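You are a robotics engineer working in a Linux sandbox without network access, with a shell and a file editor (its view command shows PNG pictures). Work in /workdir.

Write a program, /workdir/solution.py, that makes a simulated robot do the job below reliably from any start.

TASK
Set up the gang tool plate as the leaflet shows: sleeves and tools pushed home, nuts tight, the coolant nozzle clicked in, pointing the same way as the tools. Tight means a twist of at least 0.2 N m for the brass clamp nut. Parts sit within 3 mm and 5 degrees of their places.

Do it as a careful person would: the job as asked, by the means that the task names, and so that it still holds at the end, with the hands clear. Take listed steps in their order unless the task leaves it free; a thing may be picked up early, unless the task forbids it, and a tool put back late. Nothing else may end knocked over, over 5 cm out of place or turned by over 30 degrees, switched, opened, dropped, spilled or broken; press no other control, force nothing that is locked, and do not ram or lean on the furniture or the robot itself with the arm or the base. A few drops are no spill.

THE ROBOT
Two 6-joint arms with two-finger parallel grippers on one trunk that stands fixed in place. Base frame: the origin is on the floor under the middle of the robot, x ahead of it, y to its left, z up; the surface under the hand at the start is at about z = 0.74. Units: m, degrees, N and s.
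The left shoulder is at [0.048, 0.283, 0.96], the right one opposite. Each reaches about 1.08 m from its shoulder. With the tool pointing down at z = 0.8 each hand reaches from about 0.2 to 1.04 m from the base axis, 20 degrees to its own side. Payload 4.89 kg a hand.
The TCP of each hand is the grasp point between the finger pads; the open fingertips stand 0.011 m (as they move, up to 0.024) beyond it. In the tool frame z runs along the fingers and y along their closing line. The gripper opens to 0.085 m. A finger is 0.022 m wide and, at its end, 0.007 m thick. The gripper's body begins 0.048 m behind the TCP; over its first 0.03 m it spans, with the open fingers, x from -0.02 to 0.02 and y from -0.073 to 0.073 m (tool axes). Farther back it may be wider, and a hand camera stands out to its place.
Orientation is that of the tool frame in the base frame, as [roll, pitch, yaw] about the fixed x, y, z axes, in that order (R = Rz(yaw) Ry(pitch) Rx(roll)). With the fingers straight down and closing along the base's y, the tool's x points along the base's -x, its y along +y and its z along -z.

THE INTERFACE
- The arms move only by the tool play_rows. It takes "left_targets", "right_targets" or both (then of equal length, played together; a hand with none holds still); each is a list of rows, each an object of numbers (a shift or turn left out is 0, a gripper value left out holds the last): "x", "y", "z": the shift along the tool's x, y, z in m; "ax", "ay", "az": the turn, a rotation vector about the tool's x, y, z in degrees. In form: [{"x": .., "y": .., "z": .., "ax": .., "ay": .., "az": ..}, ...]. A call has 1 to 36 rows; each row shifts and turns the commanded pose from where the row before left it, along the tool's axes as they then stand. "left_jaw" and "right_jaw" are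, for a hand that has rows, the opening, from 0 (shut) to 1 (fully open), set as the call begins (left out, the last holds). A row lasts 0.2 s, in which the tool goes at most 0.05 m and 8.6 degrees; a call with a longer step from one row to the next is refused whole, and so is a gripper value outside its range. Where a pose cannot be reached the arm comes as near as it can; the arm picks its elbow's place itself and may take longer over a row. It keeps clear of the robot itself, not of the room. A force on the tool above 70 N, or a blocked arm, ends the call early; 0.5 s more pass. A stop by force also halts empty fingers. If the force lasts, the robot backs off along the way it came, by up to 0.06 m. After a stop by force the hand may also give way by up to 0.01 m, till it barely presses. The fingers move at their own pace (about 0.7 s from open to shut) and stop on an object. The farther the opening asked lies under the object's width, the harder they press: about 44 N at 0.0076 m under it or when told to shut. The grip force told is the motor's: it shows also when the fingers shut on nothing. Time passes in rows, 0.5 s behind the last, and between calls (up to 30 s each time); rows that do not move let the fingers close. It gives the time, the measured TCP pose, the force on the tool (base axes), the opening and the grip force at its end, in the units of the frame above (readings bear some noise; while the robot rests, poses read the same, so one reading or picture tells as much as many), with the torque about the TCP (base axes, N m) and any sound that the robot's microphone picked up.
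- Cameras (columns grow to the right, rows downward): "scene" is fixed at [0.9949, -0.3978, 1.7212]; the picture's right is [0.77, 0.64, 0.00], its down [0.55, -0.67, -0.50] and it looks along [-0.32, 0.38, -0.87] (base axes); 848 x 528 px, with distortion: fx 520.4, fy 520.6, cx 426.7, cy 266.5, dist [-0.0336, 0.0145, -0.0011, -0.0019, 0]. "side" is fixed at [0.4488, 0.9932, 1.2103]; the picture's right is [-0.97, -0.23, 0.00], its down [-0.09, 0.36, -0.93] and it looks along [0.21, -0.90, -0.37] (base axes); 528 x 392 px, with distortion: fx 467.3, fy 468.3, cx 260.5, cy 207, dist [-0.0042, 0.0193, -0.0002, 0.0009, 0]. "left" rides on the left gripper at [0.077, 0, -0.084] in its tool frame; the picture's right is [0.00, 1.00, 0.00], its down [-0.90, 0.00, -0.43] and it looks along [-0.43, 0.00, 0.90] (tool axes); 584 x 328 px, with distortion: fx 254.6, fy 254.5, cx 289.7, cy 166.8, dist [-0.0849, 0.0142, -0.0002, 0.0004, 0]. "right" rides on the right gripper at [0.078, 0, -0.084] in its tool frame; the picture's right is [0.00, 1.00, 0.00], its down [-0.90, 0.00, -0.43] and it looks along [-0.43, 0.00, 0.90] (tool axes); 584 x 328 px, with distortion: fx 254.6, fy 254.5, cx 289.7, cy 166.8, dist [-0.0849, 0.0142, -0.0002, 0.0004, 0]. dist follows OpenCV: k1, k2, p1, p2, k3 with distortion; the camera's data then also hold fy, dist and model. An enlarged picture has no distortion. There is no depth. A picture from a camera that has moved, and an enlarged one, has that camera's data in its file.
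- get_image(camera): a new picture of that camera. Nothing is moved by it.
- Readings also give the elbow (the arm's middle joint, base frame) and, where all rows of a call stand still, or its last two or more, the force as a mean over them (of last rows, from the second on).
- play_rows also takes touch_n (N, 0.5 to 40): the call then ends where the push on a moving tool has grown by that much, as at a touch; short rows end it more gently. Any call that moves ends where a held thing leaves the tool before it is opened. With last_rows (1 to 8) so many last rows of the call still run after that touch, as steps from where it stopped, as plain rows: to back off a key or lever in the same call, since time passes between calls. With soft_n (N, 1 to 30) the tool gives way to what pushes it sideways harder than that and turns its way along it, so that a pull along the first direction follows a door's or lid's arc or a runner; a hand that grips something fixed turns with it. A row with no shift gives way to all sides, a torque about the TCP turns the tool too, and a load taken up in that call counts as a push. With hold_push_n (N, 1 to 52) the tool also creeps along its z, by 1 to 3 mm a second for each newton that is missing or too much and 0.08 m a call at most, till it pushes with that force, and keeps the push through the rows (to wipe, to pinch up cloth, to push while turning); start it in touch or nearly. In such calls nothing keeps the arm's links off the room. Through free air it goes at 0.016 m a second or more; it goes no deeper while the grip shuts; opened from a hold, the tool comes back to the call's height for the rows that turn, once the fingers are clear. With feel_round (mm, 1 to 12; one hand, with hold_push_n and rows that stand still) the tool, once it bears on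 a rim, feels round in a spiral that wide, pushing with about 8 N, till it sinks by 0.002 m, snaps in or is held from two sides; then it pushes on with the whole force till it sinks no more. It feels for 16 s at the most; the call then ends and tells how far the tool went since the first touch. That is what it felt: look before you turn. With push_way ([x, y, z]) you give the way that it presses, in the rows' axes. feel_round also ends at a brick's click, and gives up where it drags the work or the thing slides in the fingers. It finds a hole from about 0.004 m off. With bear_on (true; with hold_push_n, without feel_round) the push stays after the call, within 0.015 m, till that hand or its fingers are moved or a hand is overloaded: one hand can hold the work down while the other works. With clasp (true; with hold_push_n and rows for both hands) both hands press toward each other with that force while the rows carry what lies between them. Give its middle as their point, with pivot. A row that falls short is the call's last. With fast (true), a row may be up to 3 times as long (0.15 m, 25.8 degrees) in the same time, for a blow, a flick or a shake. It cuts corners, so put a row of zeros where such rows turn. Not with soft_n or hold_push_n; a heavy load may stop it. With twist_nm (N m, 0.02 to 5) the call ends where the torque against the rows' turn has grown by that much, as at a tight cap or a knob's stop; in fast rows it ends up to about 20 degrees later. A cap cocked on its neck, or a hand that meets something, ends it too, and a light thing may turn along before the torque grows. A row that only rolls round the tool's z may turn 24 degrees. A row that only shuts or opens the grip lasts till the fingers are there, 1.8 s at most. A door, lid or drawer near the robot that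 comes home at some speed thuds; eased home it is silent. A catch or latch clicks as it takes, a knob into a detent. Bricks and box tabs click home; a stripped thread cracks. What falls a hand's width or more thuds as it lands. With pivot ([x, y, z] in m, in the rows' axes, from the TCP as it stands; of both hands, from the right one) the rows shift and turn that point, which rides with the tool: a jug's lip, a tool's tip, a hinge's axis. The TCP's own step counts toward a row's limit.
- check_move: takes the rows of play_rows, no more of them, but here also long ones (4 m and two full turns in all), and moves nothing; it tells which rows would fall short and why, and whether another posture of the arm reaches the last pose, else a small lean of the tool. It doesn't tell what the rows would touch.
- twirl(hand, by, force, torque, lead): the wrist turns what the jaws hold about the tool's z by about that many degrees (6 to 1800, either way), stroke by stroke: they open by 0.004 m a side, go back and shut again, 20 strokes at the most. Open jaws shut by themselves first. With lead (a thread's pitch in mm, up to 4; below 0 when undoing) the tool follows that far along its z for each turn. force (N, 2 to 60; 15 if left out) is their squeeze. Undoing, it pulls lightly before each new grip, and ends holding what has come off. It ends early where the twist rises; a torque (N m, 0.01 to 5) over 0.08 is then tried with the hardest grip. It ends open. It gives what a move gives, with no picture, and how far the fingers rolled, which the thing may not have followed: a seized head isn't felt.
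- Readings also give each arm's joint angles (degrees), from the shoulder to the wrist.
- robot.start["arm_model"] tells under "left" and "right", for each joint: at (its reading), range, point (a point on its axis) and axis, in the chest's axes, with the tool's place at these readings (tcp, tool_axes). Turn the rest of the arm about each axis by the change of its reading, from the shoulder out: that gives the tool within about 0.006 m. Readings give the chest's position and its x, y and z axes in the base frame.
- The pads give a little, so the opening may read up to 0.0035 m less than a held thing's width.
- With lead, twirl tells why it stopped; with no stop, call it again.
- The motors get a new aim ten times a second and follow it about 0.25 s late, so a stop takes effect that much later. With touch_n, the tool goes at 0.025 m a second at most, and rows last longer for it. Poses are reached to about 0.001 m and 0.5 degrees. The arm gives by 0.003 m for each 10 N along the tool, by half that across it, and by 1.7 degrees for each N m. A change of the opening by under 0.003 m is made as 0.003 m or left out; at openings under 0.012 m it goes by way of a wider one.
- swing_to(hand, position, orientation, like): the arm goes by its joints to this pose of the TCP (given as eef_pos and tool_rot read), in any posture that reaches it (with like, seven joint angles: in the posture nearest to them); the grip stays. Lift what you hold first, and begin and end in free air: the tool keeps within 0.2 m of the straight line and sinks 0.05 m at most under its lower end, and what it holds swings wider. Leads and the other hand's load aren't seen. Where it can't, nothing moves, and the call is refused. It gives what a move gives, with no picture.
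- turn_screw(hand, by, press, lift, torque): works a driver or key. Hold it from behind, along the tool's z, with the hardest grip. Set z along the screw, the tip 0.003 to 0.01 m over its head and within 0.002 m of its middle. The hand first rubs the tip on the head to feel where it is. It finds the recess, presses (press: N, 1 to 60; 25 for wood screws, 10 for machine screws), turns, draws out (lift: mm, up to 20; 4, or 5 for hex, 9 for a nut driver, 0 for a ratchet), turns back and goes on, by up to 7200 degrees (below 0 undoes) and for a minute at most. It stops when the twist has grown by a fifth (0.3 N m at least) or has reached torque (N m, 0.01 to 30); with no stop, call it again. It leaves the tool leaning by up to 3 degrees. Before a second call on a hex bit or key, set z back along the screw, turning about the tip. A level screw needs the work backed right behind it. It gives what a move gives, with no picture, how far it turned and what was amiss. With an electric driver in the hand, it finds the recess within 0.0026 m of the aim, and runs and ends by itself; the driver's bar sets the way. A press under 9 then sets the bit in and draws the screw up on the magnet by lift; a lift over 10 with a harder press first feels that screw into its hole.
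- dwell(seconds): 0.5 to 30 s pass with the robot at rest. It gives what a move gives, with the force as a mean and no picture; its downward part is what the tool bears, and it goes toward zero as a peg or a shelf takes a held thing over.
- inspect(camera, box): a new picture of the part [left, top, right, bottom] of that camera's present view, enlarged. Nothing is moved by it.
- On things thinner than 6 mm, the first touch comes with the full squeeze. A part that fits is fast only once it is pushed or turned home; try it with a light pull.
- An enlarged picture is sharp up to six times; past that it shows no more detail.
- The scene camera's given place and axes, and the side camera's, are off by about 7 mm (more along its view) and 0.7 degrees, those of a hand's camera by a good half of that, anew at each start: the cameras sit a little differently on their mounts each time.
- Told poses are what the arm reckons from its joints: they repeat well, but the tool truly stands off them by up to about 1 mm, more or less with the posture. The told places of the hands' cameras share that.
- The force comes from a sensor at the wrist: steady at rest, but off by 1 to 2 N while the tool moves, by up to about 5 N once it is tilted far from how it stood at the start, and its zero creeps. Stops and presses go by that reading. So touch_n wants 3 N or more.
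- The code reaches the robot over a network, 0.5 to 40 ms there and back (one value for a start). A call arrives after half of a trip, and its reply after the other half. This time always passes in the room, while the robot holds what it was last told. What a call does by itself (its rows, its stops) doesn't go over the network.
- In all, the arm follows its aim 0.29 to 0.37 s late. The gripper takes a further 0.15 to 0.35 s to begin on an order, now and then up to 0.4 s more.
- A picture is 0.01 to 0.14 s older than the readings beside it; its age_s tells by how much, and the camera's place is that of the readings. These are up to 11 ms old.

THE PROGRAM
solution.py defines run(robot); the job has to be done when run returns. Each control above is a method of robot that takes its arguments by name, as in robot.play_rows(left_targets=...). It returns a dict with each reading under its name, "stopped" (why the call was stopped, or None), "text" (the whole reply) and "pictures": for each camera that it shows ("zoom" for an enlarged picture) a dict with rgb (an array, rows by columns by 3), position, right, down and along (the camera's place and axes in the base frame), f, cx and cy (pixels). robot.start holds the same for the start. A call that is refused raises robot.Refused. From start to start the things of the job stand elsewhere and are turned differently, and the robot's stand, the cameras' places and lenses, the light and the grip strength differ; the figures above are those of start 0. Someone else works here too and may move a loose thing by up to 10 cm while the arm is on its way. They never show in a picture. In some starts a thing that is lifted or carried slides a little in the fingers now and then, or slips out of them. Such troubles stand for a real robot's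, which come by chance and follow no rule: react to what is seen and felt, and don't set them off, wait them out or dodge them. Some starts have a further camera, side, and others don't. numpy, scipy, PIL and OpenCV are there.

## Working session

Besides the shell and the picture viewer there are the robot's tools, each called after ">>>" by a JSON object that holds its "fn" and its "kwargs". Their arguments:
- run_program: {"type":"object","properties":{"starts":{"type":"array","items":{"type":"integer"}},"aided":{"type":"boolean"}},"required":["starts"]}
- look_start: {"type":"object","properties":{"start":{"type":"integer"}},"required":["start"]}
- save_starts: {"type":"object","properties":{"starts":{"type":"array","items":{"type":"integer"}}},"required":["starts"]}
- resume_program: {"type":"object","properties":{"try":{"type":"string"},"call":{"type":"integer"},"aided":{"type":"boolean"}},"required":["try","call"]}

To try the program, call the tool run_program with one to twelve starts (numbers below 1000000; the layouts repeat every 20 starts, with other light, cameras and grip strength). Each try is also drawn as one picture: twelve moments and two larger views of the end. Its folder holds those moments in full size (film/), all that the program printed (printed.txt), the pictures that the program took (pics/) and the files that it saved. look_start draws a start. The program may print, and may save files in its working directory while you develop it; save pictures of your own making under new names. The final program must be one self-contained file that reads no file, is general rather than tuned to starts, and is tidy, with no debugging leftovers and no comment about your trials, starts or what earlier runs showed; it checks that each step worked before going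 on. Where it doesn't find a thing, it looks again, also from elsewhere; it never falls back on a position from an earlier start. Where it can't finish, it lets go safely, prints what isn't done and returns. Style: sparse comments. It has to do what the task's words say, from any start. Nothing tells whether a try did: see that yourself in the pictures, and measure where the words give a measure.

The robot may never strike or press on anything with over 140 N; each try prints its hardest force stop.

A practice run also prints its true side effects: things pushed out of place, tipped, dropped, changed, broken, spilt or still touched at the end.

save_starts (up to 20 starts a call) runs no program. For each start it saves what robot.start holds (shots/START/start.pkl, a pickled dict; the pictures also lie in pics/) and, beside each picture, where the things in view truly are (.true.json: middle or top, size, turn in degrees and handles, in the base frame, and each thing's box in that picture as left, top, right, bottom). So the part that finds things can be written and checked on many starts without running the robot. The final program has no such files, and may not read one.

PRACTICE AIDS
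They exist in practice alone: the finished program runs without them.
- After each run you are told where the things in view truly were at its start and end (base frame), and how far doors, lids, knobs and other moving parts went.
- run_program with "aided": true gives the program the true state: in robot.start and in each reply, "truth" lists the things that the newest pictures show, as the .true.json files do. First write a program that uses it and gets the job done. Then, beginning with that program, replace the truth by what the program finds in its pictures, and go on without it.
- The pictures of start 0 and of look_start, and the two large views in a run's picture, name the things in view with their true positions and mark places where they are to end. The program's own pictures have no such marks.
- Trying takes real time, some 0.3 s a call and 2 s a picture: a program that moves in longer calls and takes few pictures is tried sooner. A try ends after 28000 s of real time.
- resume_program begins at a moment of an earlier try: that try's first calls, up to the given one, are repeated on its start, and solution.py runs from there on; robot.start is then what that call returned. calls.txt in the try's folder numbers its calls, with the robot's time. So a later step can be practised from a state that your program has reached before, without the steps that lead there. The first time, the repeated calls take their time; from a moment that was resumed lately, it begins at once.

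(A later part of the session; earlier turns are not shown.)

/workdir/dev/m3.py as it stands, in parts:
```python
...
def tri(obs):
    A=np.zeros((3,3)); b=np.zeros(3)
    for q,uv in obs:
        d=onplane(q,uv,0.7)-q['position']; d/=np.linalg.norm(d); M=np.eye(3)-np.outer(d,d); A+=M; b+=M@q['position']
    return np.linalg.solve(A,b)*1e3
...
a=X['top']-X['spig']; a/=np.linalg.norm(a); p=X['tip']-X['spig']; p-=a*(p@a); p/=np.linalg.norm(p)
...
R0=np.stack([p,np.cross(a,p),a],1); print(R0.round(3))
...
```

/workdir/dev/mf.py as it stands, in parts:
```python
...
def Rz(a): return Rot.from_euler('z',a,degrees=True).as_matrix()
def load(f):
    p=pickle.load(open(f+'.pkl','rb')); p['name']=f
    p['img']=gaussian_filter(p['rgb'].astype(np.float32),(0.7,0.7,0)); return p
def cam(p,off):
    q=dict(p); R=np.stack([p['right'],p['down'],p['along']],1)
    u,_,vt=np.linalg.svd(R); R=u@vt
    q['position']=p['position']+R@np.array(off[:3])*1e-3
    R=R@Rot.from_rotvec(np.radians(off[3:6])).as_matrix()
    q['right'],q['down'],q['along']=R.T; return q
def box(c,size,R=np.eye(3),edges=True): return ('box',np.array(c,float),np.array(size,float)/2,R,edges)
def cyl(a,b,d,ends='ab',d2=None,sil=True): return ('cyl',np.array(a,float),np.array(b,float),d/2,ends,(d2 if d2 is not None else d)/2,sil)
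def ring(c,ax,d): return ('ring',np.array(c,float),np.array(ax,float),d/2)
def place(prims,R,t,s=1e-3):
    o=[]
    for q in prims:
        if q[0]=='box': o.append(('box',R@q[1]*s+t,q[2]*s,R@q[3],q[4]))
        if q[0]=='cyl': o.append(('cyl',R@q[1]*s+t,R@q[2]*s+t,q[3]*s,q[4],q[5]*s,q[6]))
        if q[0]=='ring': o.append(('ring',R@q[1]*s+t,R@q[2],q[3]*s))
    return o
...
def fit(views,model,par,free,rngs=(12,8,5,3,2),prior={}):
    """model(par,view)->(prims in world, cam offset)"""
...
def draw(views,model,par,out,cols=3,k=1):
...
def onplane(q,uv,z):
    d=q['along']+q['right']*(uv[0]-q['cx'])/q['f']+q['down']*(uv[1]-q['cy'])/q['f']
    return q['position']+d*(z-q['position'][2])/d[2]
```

View /workdir/v/a.png

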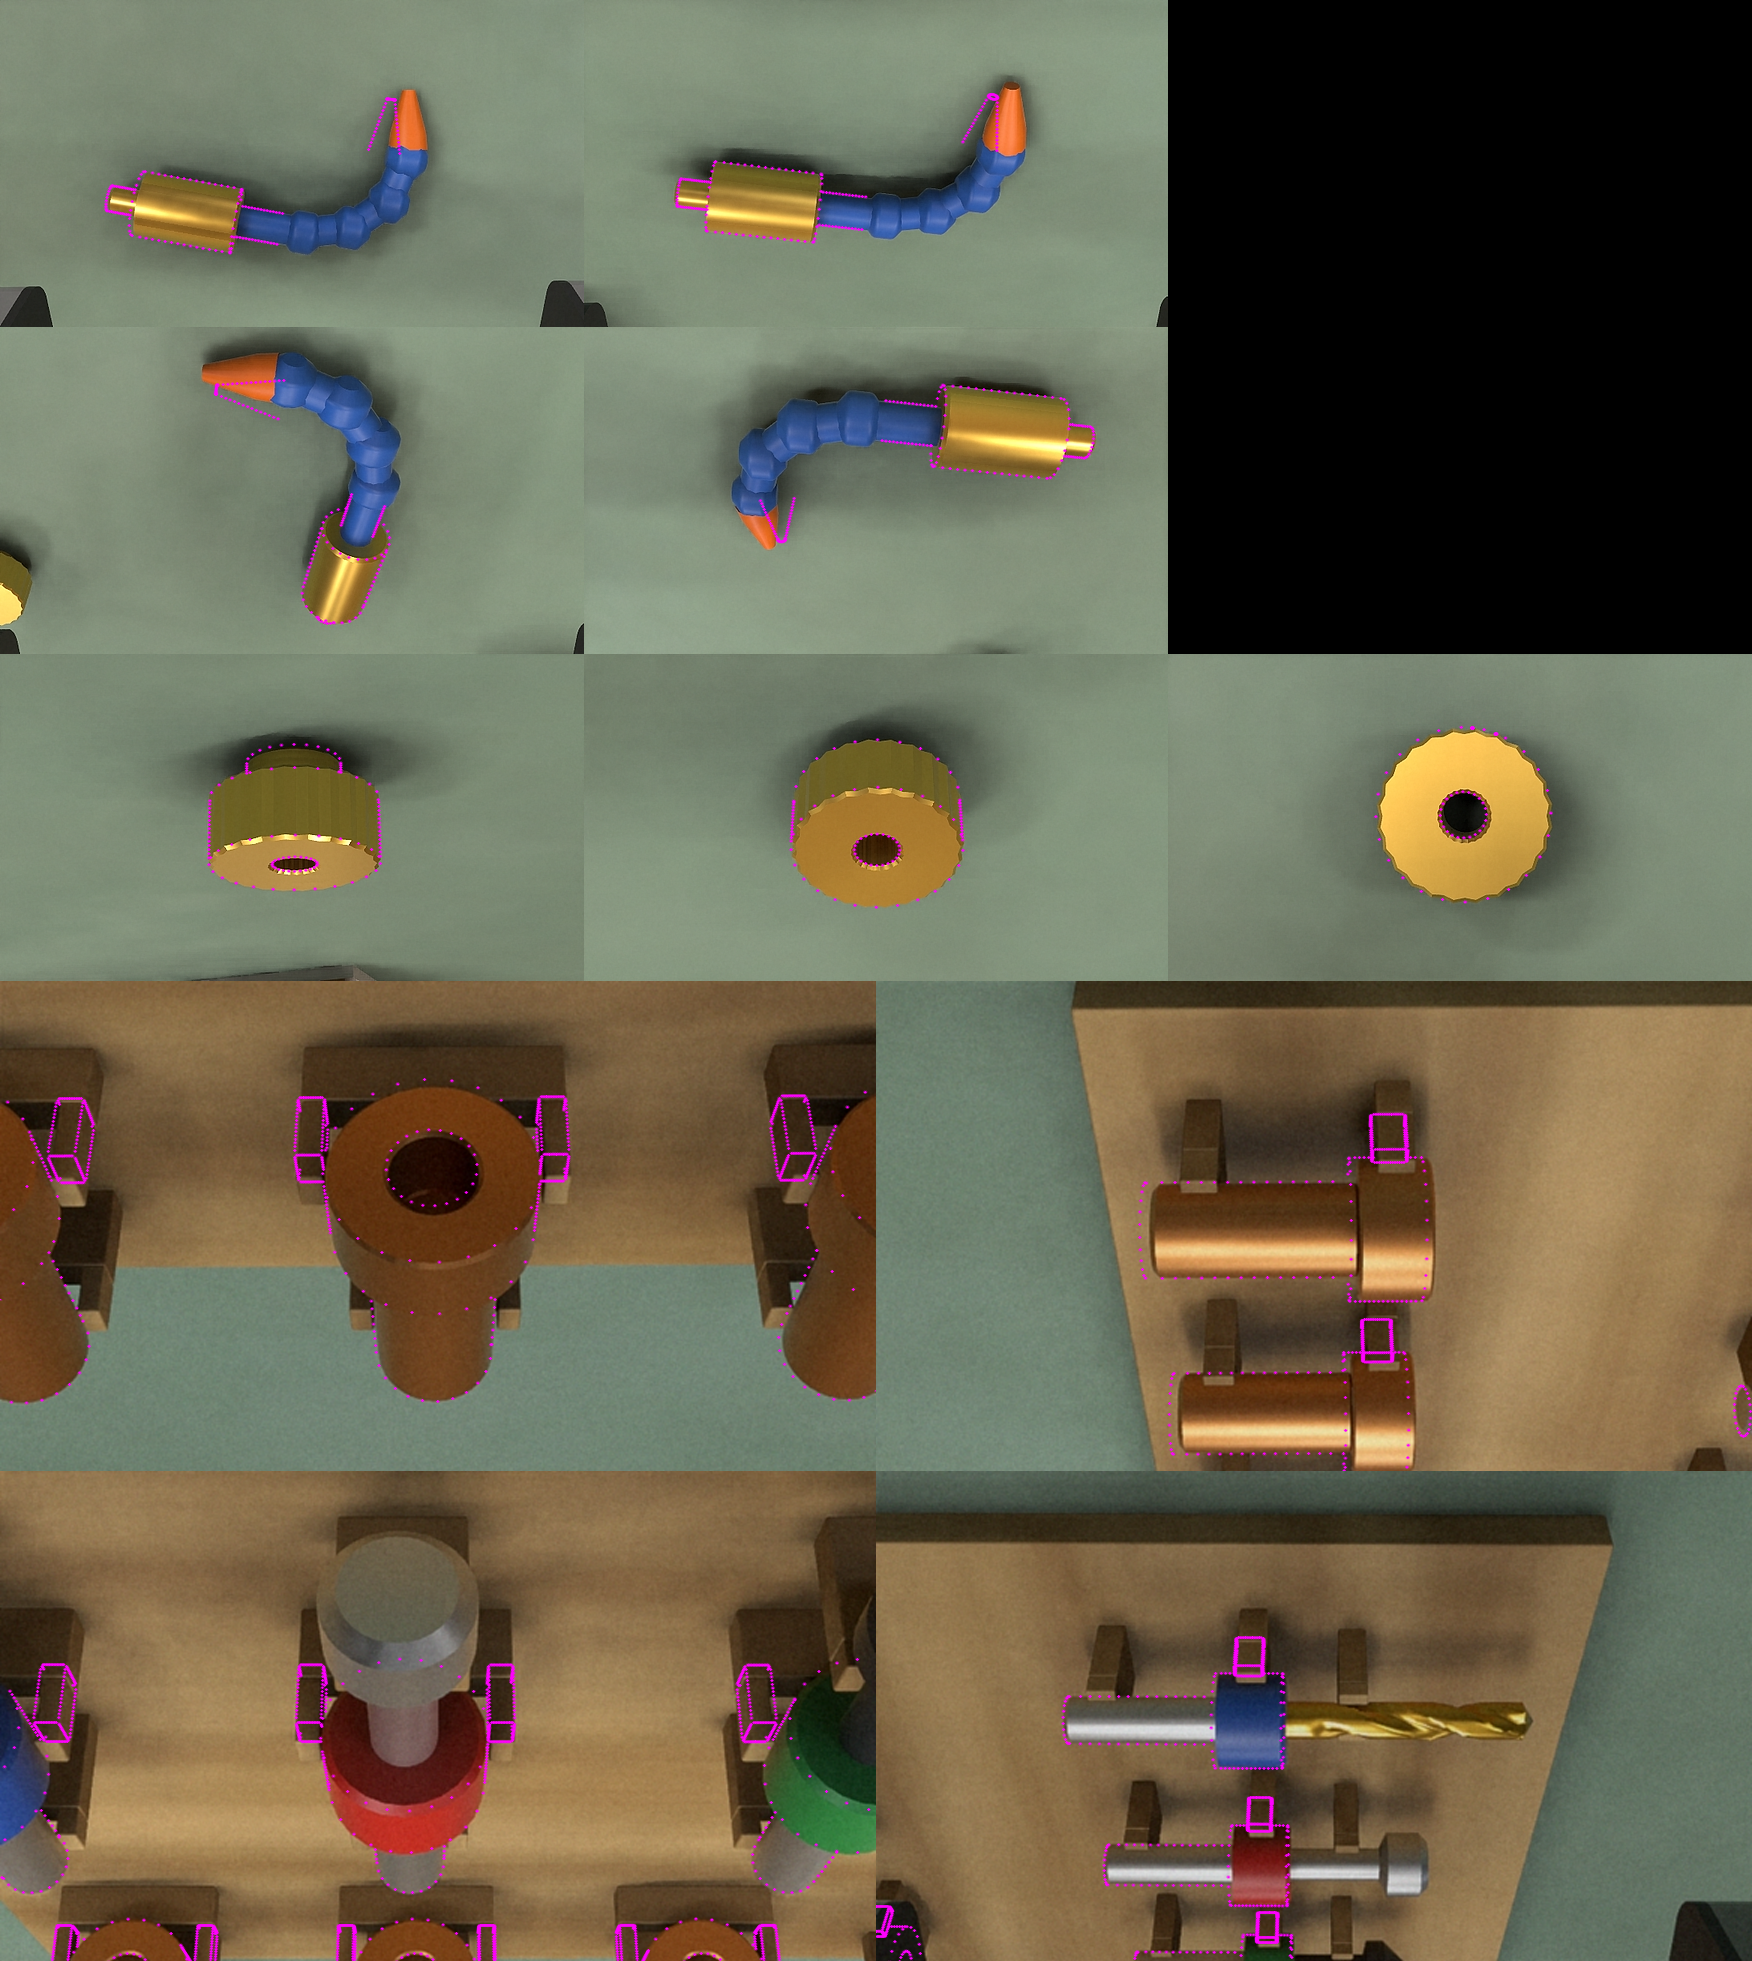

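```bash
cd /workdir; cat > dev/m4.py <<'E'
exec(open('m3.py').read().split("def noz")[0])
def noz(d):
    t0=np.array([d['t0x'],0,d['t0z']]); t1=np.array([d['t1x'],0,d['t1z']])
    return [cyl([0,0,0],[0,0,-d['sl']],d['sd'],'b'),cyl([0,0,0],[0,0,d['bl']],d['bd']),cyl([0,0,d['bl']],[0,0,d['bl']+15],d['hd'],''),cyl(t0,t1,d['d0'],'b',d['d1'])]
def model(d,p): return place(noz(d),R0@Rot.from_rotvec(np.radians([d['rx'],d['ry'],d['rz']])).as_matrix(),np.array([d['x'],d['y'],d['z']])*1e-3),cl
o=X['spig']+a*9
par=dict(x=o[0],y=o[1],z=o[2],rx=0,ry=0,rz=0,sl=8.5,sd=8,bl=30,bd=20,hd=9,t0x=34,t0z=78.5,t1x=48.9,t1z=76,d0=11,d1=4)
par=fit(V,model,par,list(par),rngs=(6,5,3,2),prior={'t0x':(34,.1)})
draw(V,model,par,'/workdir/v/a.png',3)
V=[load(D+'crad2_z'),load(D3+'sl_top_z'),load(D3+'sl_a_z'),load(D3+'sl_b_z'),load(D+'crad_z'),load(D3+'tool_b_z'),load(D3+'tool_top_z')]
X=[1,0,0]
for k,sel in enumerate([[0,3],[4,5]]):
  def model(d,p):
    R=Rz(-9.77); n=p['name'][-8:]; t=np.array([d['x'+n],d['y'+n],d['z']])*1e-3; o=[]
    for i in range(4):
      if k==0:
        s=[cyl([0,0,0],[-12,0,0],24),cyl([0,0,0],[34,0,0],16,'b'),ring([-12,0,0],X,10)]
        s+=[box([d['sx'],sg*d['sy'],d['sz']-5],[6,3,10]) for sg in(1,-1)]+[box([d['rx'],sg*d['ry'],d['rz']-4],[6,3,8]) for sg in(1,-1)]
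        o+=place(s,R,t+R@np.array([0,(i-1.5)*56,0])*1e-3)
      else:
        s=[cyl([0,0,0],[-14,0,0],20),cyl([0,0,0],[31,0,0],10,'b')]
        s+=[box([d['sx'],sg*d['sy'],d['sz']-5],[6,3,10]) for sg in(1,-1)]+[box([d['rx'],sg*d['ry'],d['rz']-2.5],[6,3,5]) for sg in(1,-1)]
        o+=place(s,R,t+R@np.array([-110,(i-1.5)*56,0])*1e-3)
    return o,cr
  W=[V[i] for i in sel]
  par=dict(z=770.3,sx=-6-k,sy=14-2*k,sz=0,rx=26-2*k,ry=10-3*k,rz=0)
  for w in W: par['x'+w['name'][-8:]]=695.5; par['y'+w['name'][-8:]]=-358.5
  par=fit(W,model,par,[q for q in par if q[0] in 'xy'],rngs=(8,5,3))
  par=fit(W,model,par,[q for q in par if q!='z'],rngs=(6,5,3))
  draw(W,model,par,'/workdir/v/%s.png'%'bc'[k],2,1.5)
E
cat > dev/m5.py <<'E'
from mf import *
D4='/workdir/runs/004_start14/'; cl=[0.66,0.82,5.51,0.13,-0.14,0.76]
V=[load(D4+n) for n in ['jaw08','jaw23','jaw39','jaw51','jaw68','jaw85']]
def model(d,p):
    s=p['state']; R=Rot.from_euler('xyz',s['left_tool_rot'],degrees=True).as_matrix(); w=s['left_grip_width']*1e3+d['dw']
    tip=d['tip']+np.sqrt(57.5**2-(w/2-5.5)**2)-44
    o=[box([d['x'],d['y']+sg*(w/2+d['t']/2),tip-d['L']/2],[22,d['t'],d['L']]) for sg in(1,-1)]
    return place(o,R,np.array(s['left_eef_pos'])),cl
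par=dict(x=0,y=0,tip=11,dw=0,t=7,L=37.5)
par=fit(V,model,par,list(par),rngs=(8,5,3,2))
draw(V,model,par,'/workdir/v/d.png',3)
for v in V[:1]:
    s=v['state']; R=Rot.from_euler('xyz',s['left_tool_rot'],degrees=True).as_matrix(); print((v['position']-s['left_eef_pos'])@R,v['along']@R,v['right']@R)
exec(open('m3.py').read().split("V=[load")[0])
Q=[cam(load(D+n),cl) for n in('easel_a_w','easel_b_w')]
def und(q,uv):
    K=np.array([[q['f'],0,q['cx']],[0,q['fy'],q['cy']],[0,0,1]]); return cv2.undistortPoints(np.array([[uv]],float),K,q['dist'],P=K)[0,0]
import pickle
sc=pickle.load(open('/workdir/shots/14/start.pkl','rb'))['pictures']['scene']
for n,obs in dict(bl=[(Q[0],(396,100)),(Q[1],(297,82))],br=[(Q[0],(175,107)),(Q[1],(223,191))],tr=[(Q[0],(171,268)),(Q[1],(267,298))],tl=[(sc,(110,121)),(Q[1],(390,258))]).items():
    print(n,tri([(q,und(q,uv)) for q,uv in obs]).round(0))
print(onplane(Q[1],und(Q[1],(382,119)),0.74))
E
cd dev; python3 m4.py; python3 m5.py; cd ..; cat > vs.py <<'E'
import cv2,numpy as np,sys
ims=[cv2.imread(f'/workdir/v/{k}.png') for k in sys.argv[1]]; w=max(i.shape[1] for i in ims)
cv2.imwrite('/workdir/v/a.png',np.vstack([np.pad(i,((0,0),(0,w-i.shape[1]),(0,0))) for i in ims]))
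E
python3 vs.py bcd
```

```text
spig [655.4 132.6 749.6] [0. 0. 0.]
tip [623.6 225.3 744.3] [48.9 -0.  85.1]
b1 [666.8 192.4 750.3] [-0.1 -0.5 60.9]
b2 [665.8 207.  750.2] [ 3.6 -0.3 75. ]
b3 [658.1 219.4 749.2] [13.5 -0.2 85.8]
b4 [645.3 224.8 747.7] [27.2  0.3 88.6]
top [662.9 172.2 750.4] [-0.   0.  40.3]
[[-0.972 -0.143  0.185]
 [ 0.186  0.008  0.983]
 [-0.142  0.99   0.019]]
['noz_top_z 123 0.45', 'noz_a_z 173 0.20', 'noz_b_z 138 0.21', 'noz_c_z 156 0.19']
{'x': 656.95, 'y': 142.31, 'z': 749.54, 'rx': 1.28, 'ry': -0.48, 'rz': 1.62, 'sl': 8.94, 'sd': 7.91, 'bl': 29.32, 'bd': 20.06, 'hd': 9.65, 't0x': 34.0, 't0z': 77.17, 't1x': 49.23, 't1z': 74.61, 'd0': 12.38, 'd1': 3.92}
['crad2_z 1052 0.77', 'sl_b_z 748 0.60']
{'x/crad2_z': 694.9, 'y/crad2_z': -358.18, 'x4/sl_b_z': 693.98, 'y4/sl_b_z': -359.4}
['crad2_z 1096 0.47', 'sl_b_z 752 0.53']
{'sx': -5.9, 'sy': 14.05, 'sz': -0.89, 'rx': 26.16, 'ry': 9.89, 'rz': -0.51, 'x/crad2_z': 695.87, 'y/crad2_z': -358.33, 'x4/sl_b_z': 694.04, 'y4/sl_b_z': -358.39}
['crad_z 1027 0.57', 'tool_b_z 1088 0.49']
{'x4/crad_z': 695.56, 'y4/crad_z': -358.54, 'xtool_b_z': 694.21, 'ytool_b_z': -358.8}
['crad_z 976 0.46', 'tool_b_z 1085 0.42']
{'sx': -7.03, 'sy': 11.98, 'sz': -1.03, 'rx': 24.0, 'ry': 6.86, 'rz': -0.5, 'x4/crad_z': 695.91, 'y4/crad_z': -358.62, 'xtool_b_z': 694.35, 'ytool_b_z': -358.49}
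['jaw08 209 0.43', 'jaw23 203 0.53', 'jaw39 210 0.26', 'jaw51 210 0.29', 'jaw68 207 0.26', 'jaw85 187 0.19']
{'x': 0.48, 'y': 0.17, 'tip': 5.85, 'dw': 0.05, 't': 6.65, 'L': 34.16}
[ 0.07599919 -0.00053264 -0.0853    ] [-4.29999869e-01  4.50491654e-04  9.02800000e-01] [ 5.45330194e-04  1.00000057e+00 -3.00000000e-04]
bl [939. 167. 741.]
br [ 874. -254.  734.]
tr [1019. -277. 1003.]
tl [1052.  160. 1012.]
[1.12286839 0.14090413 0.74      ]
```

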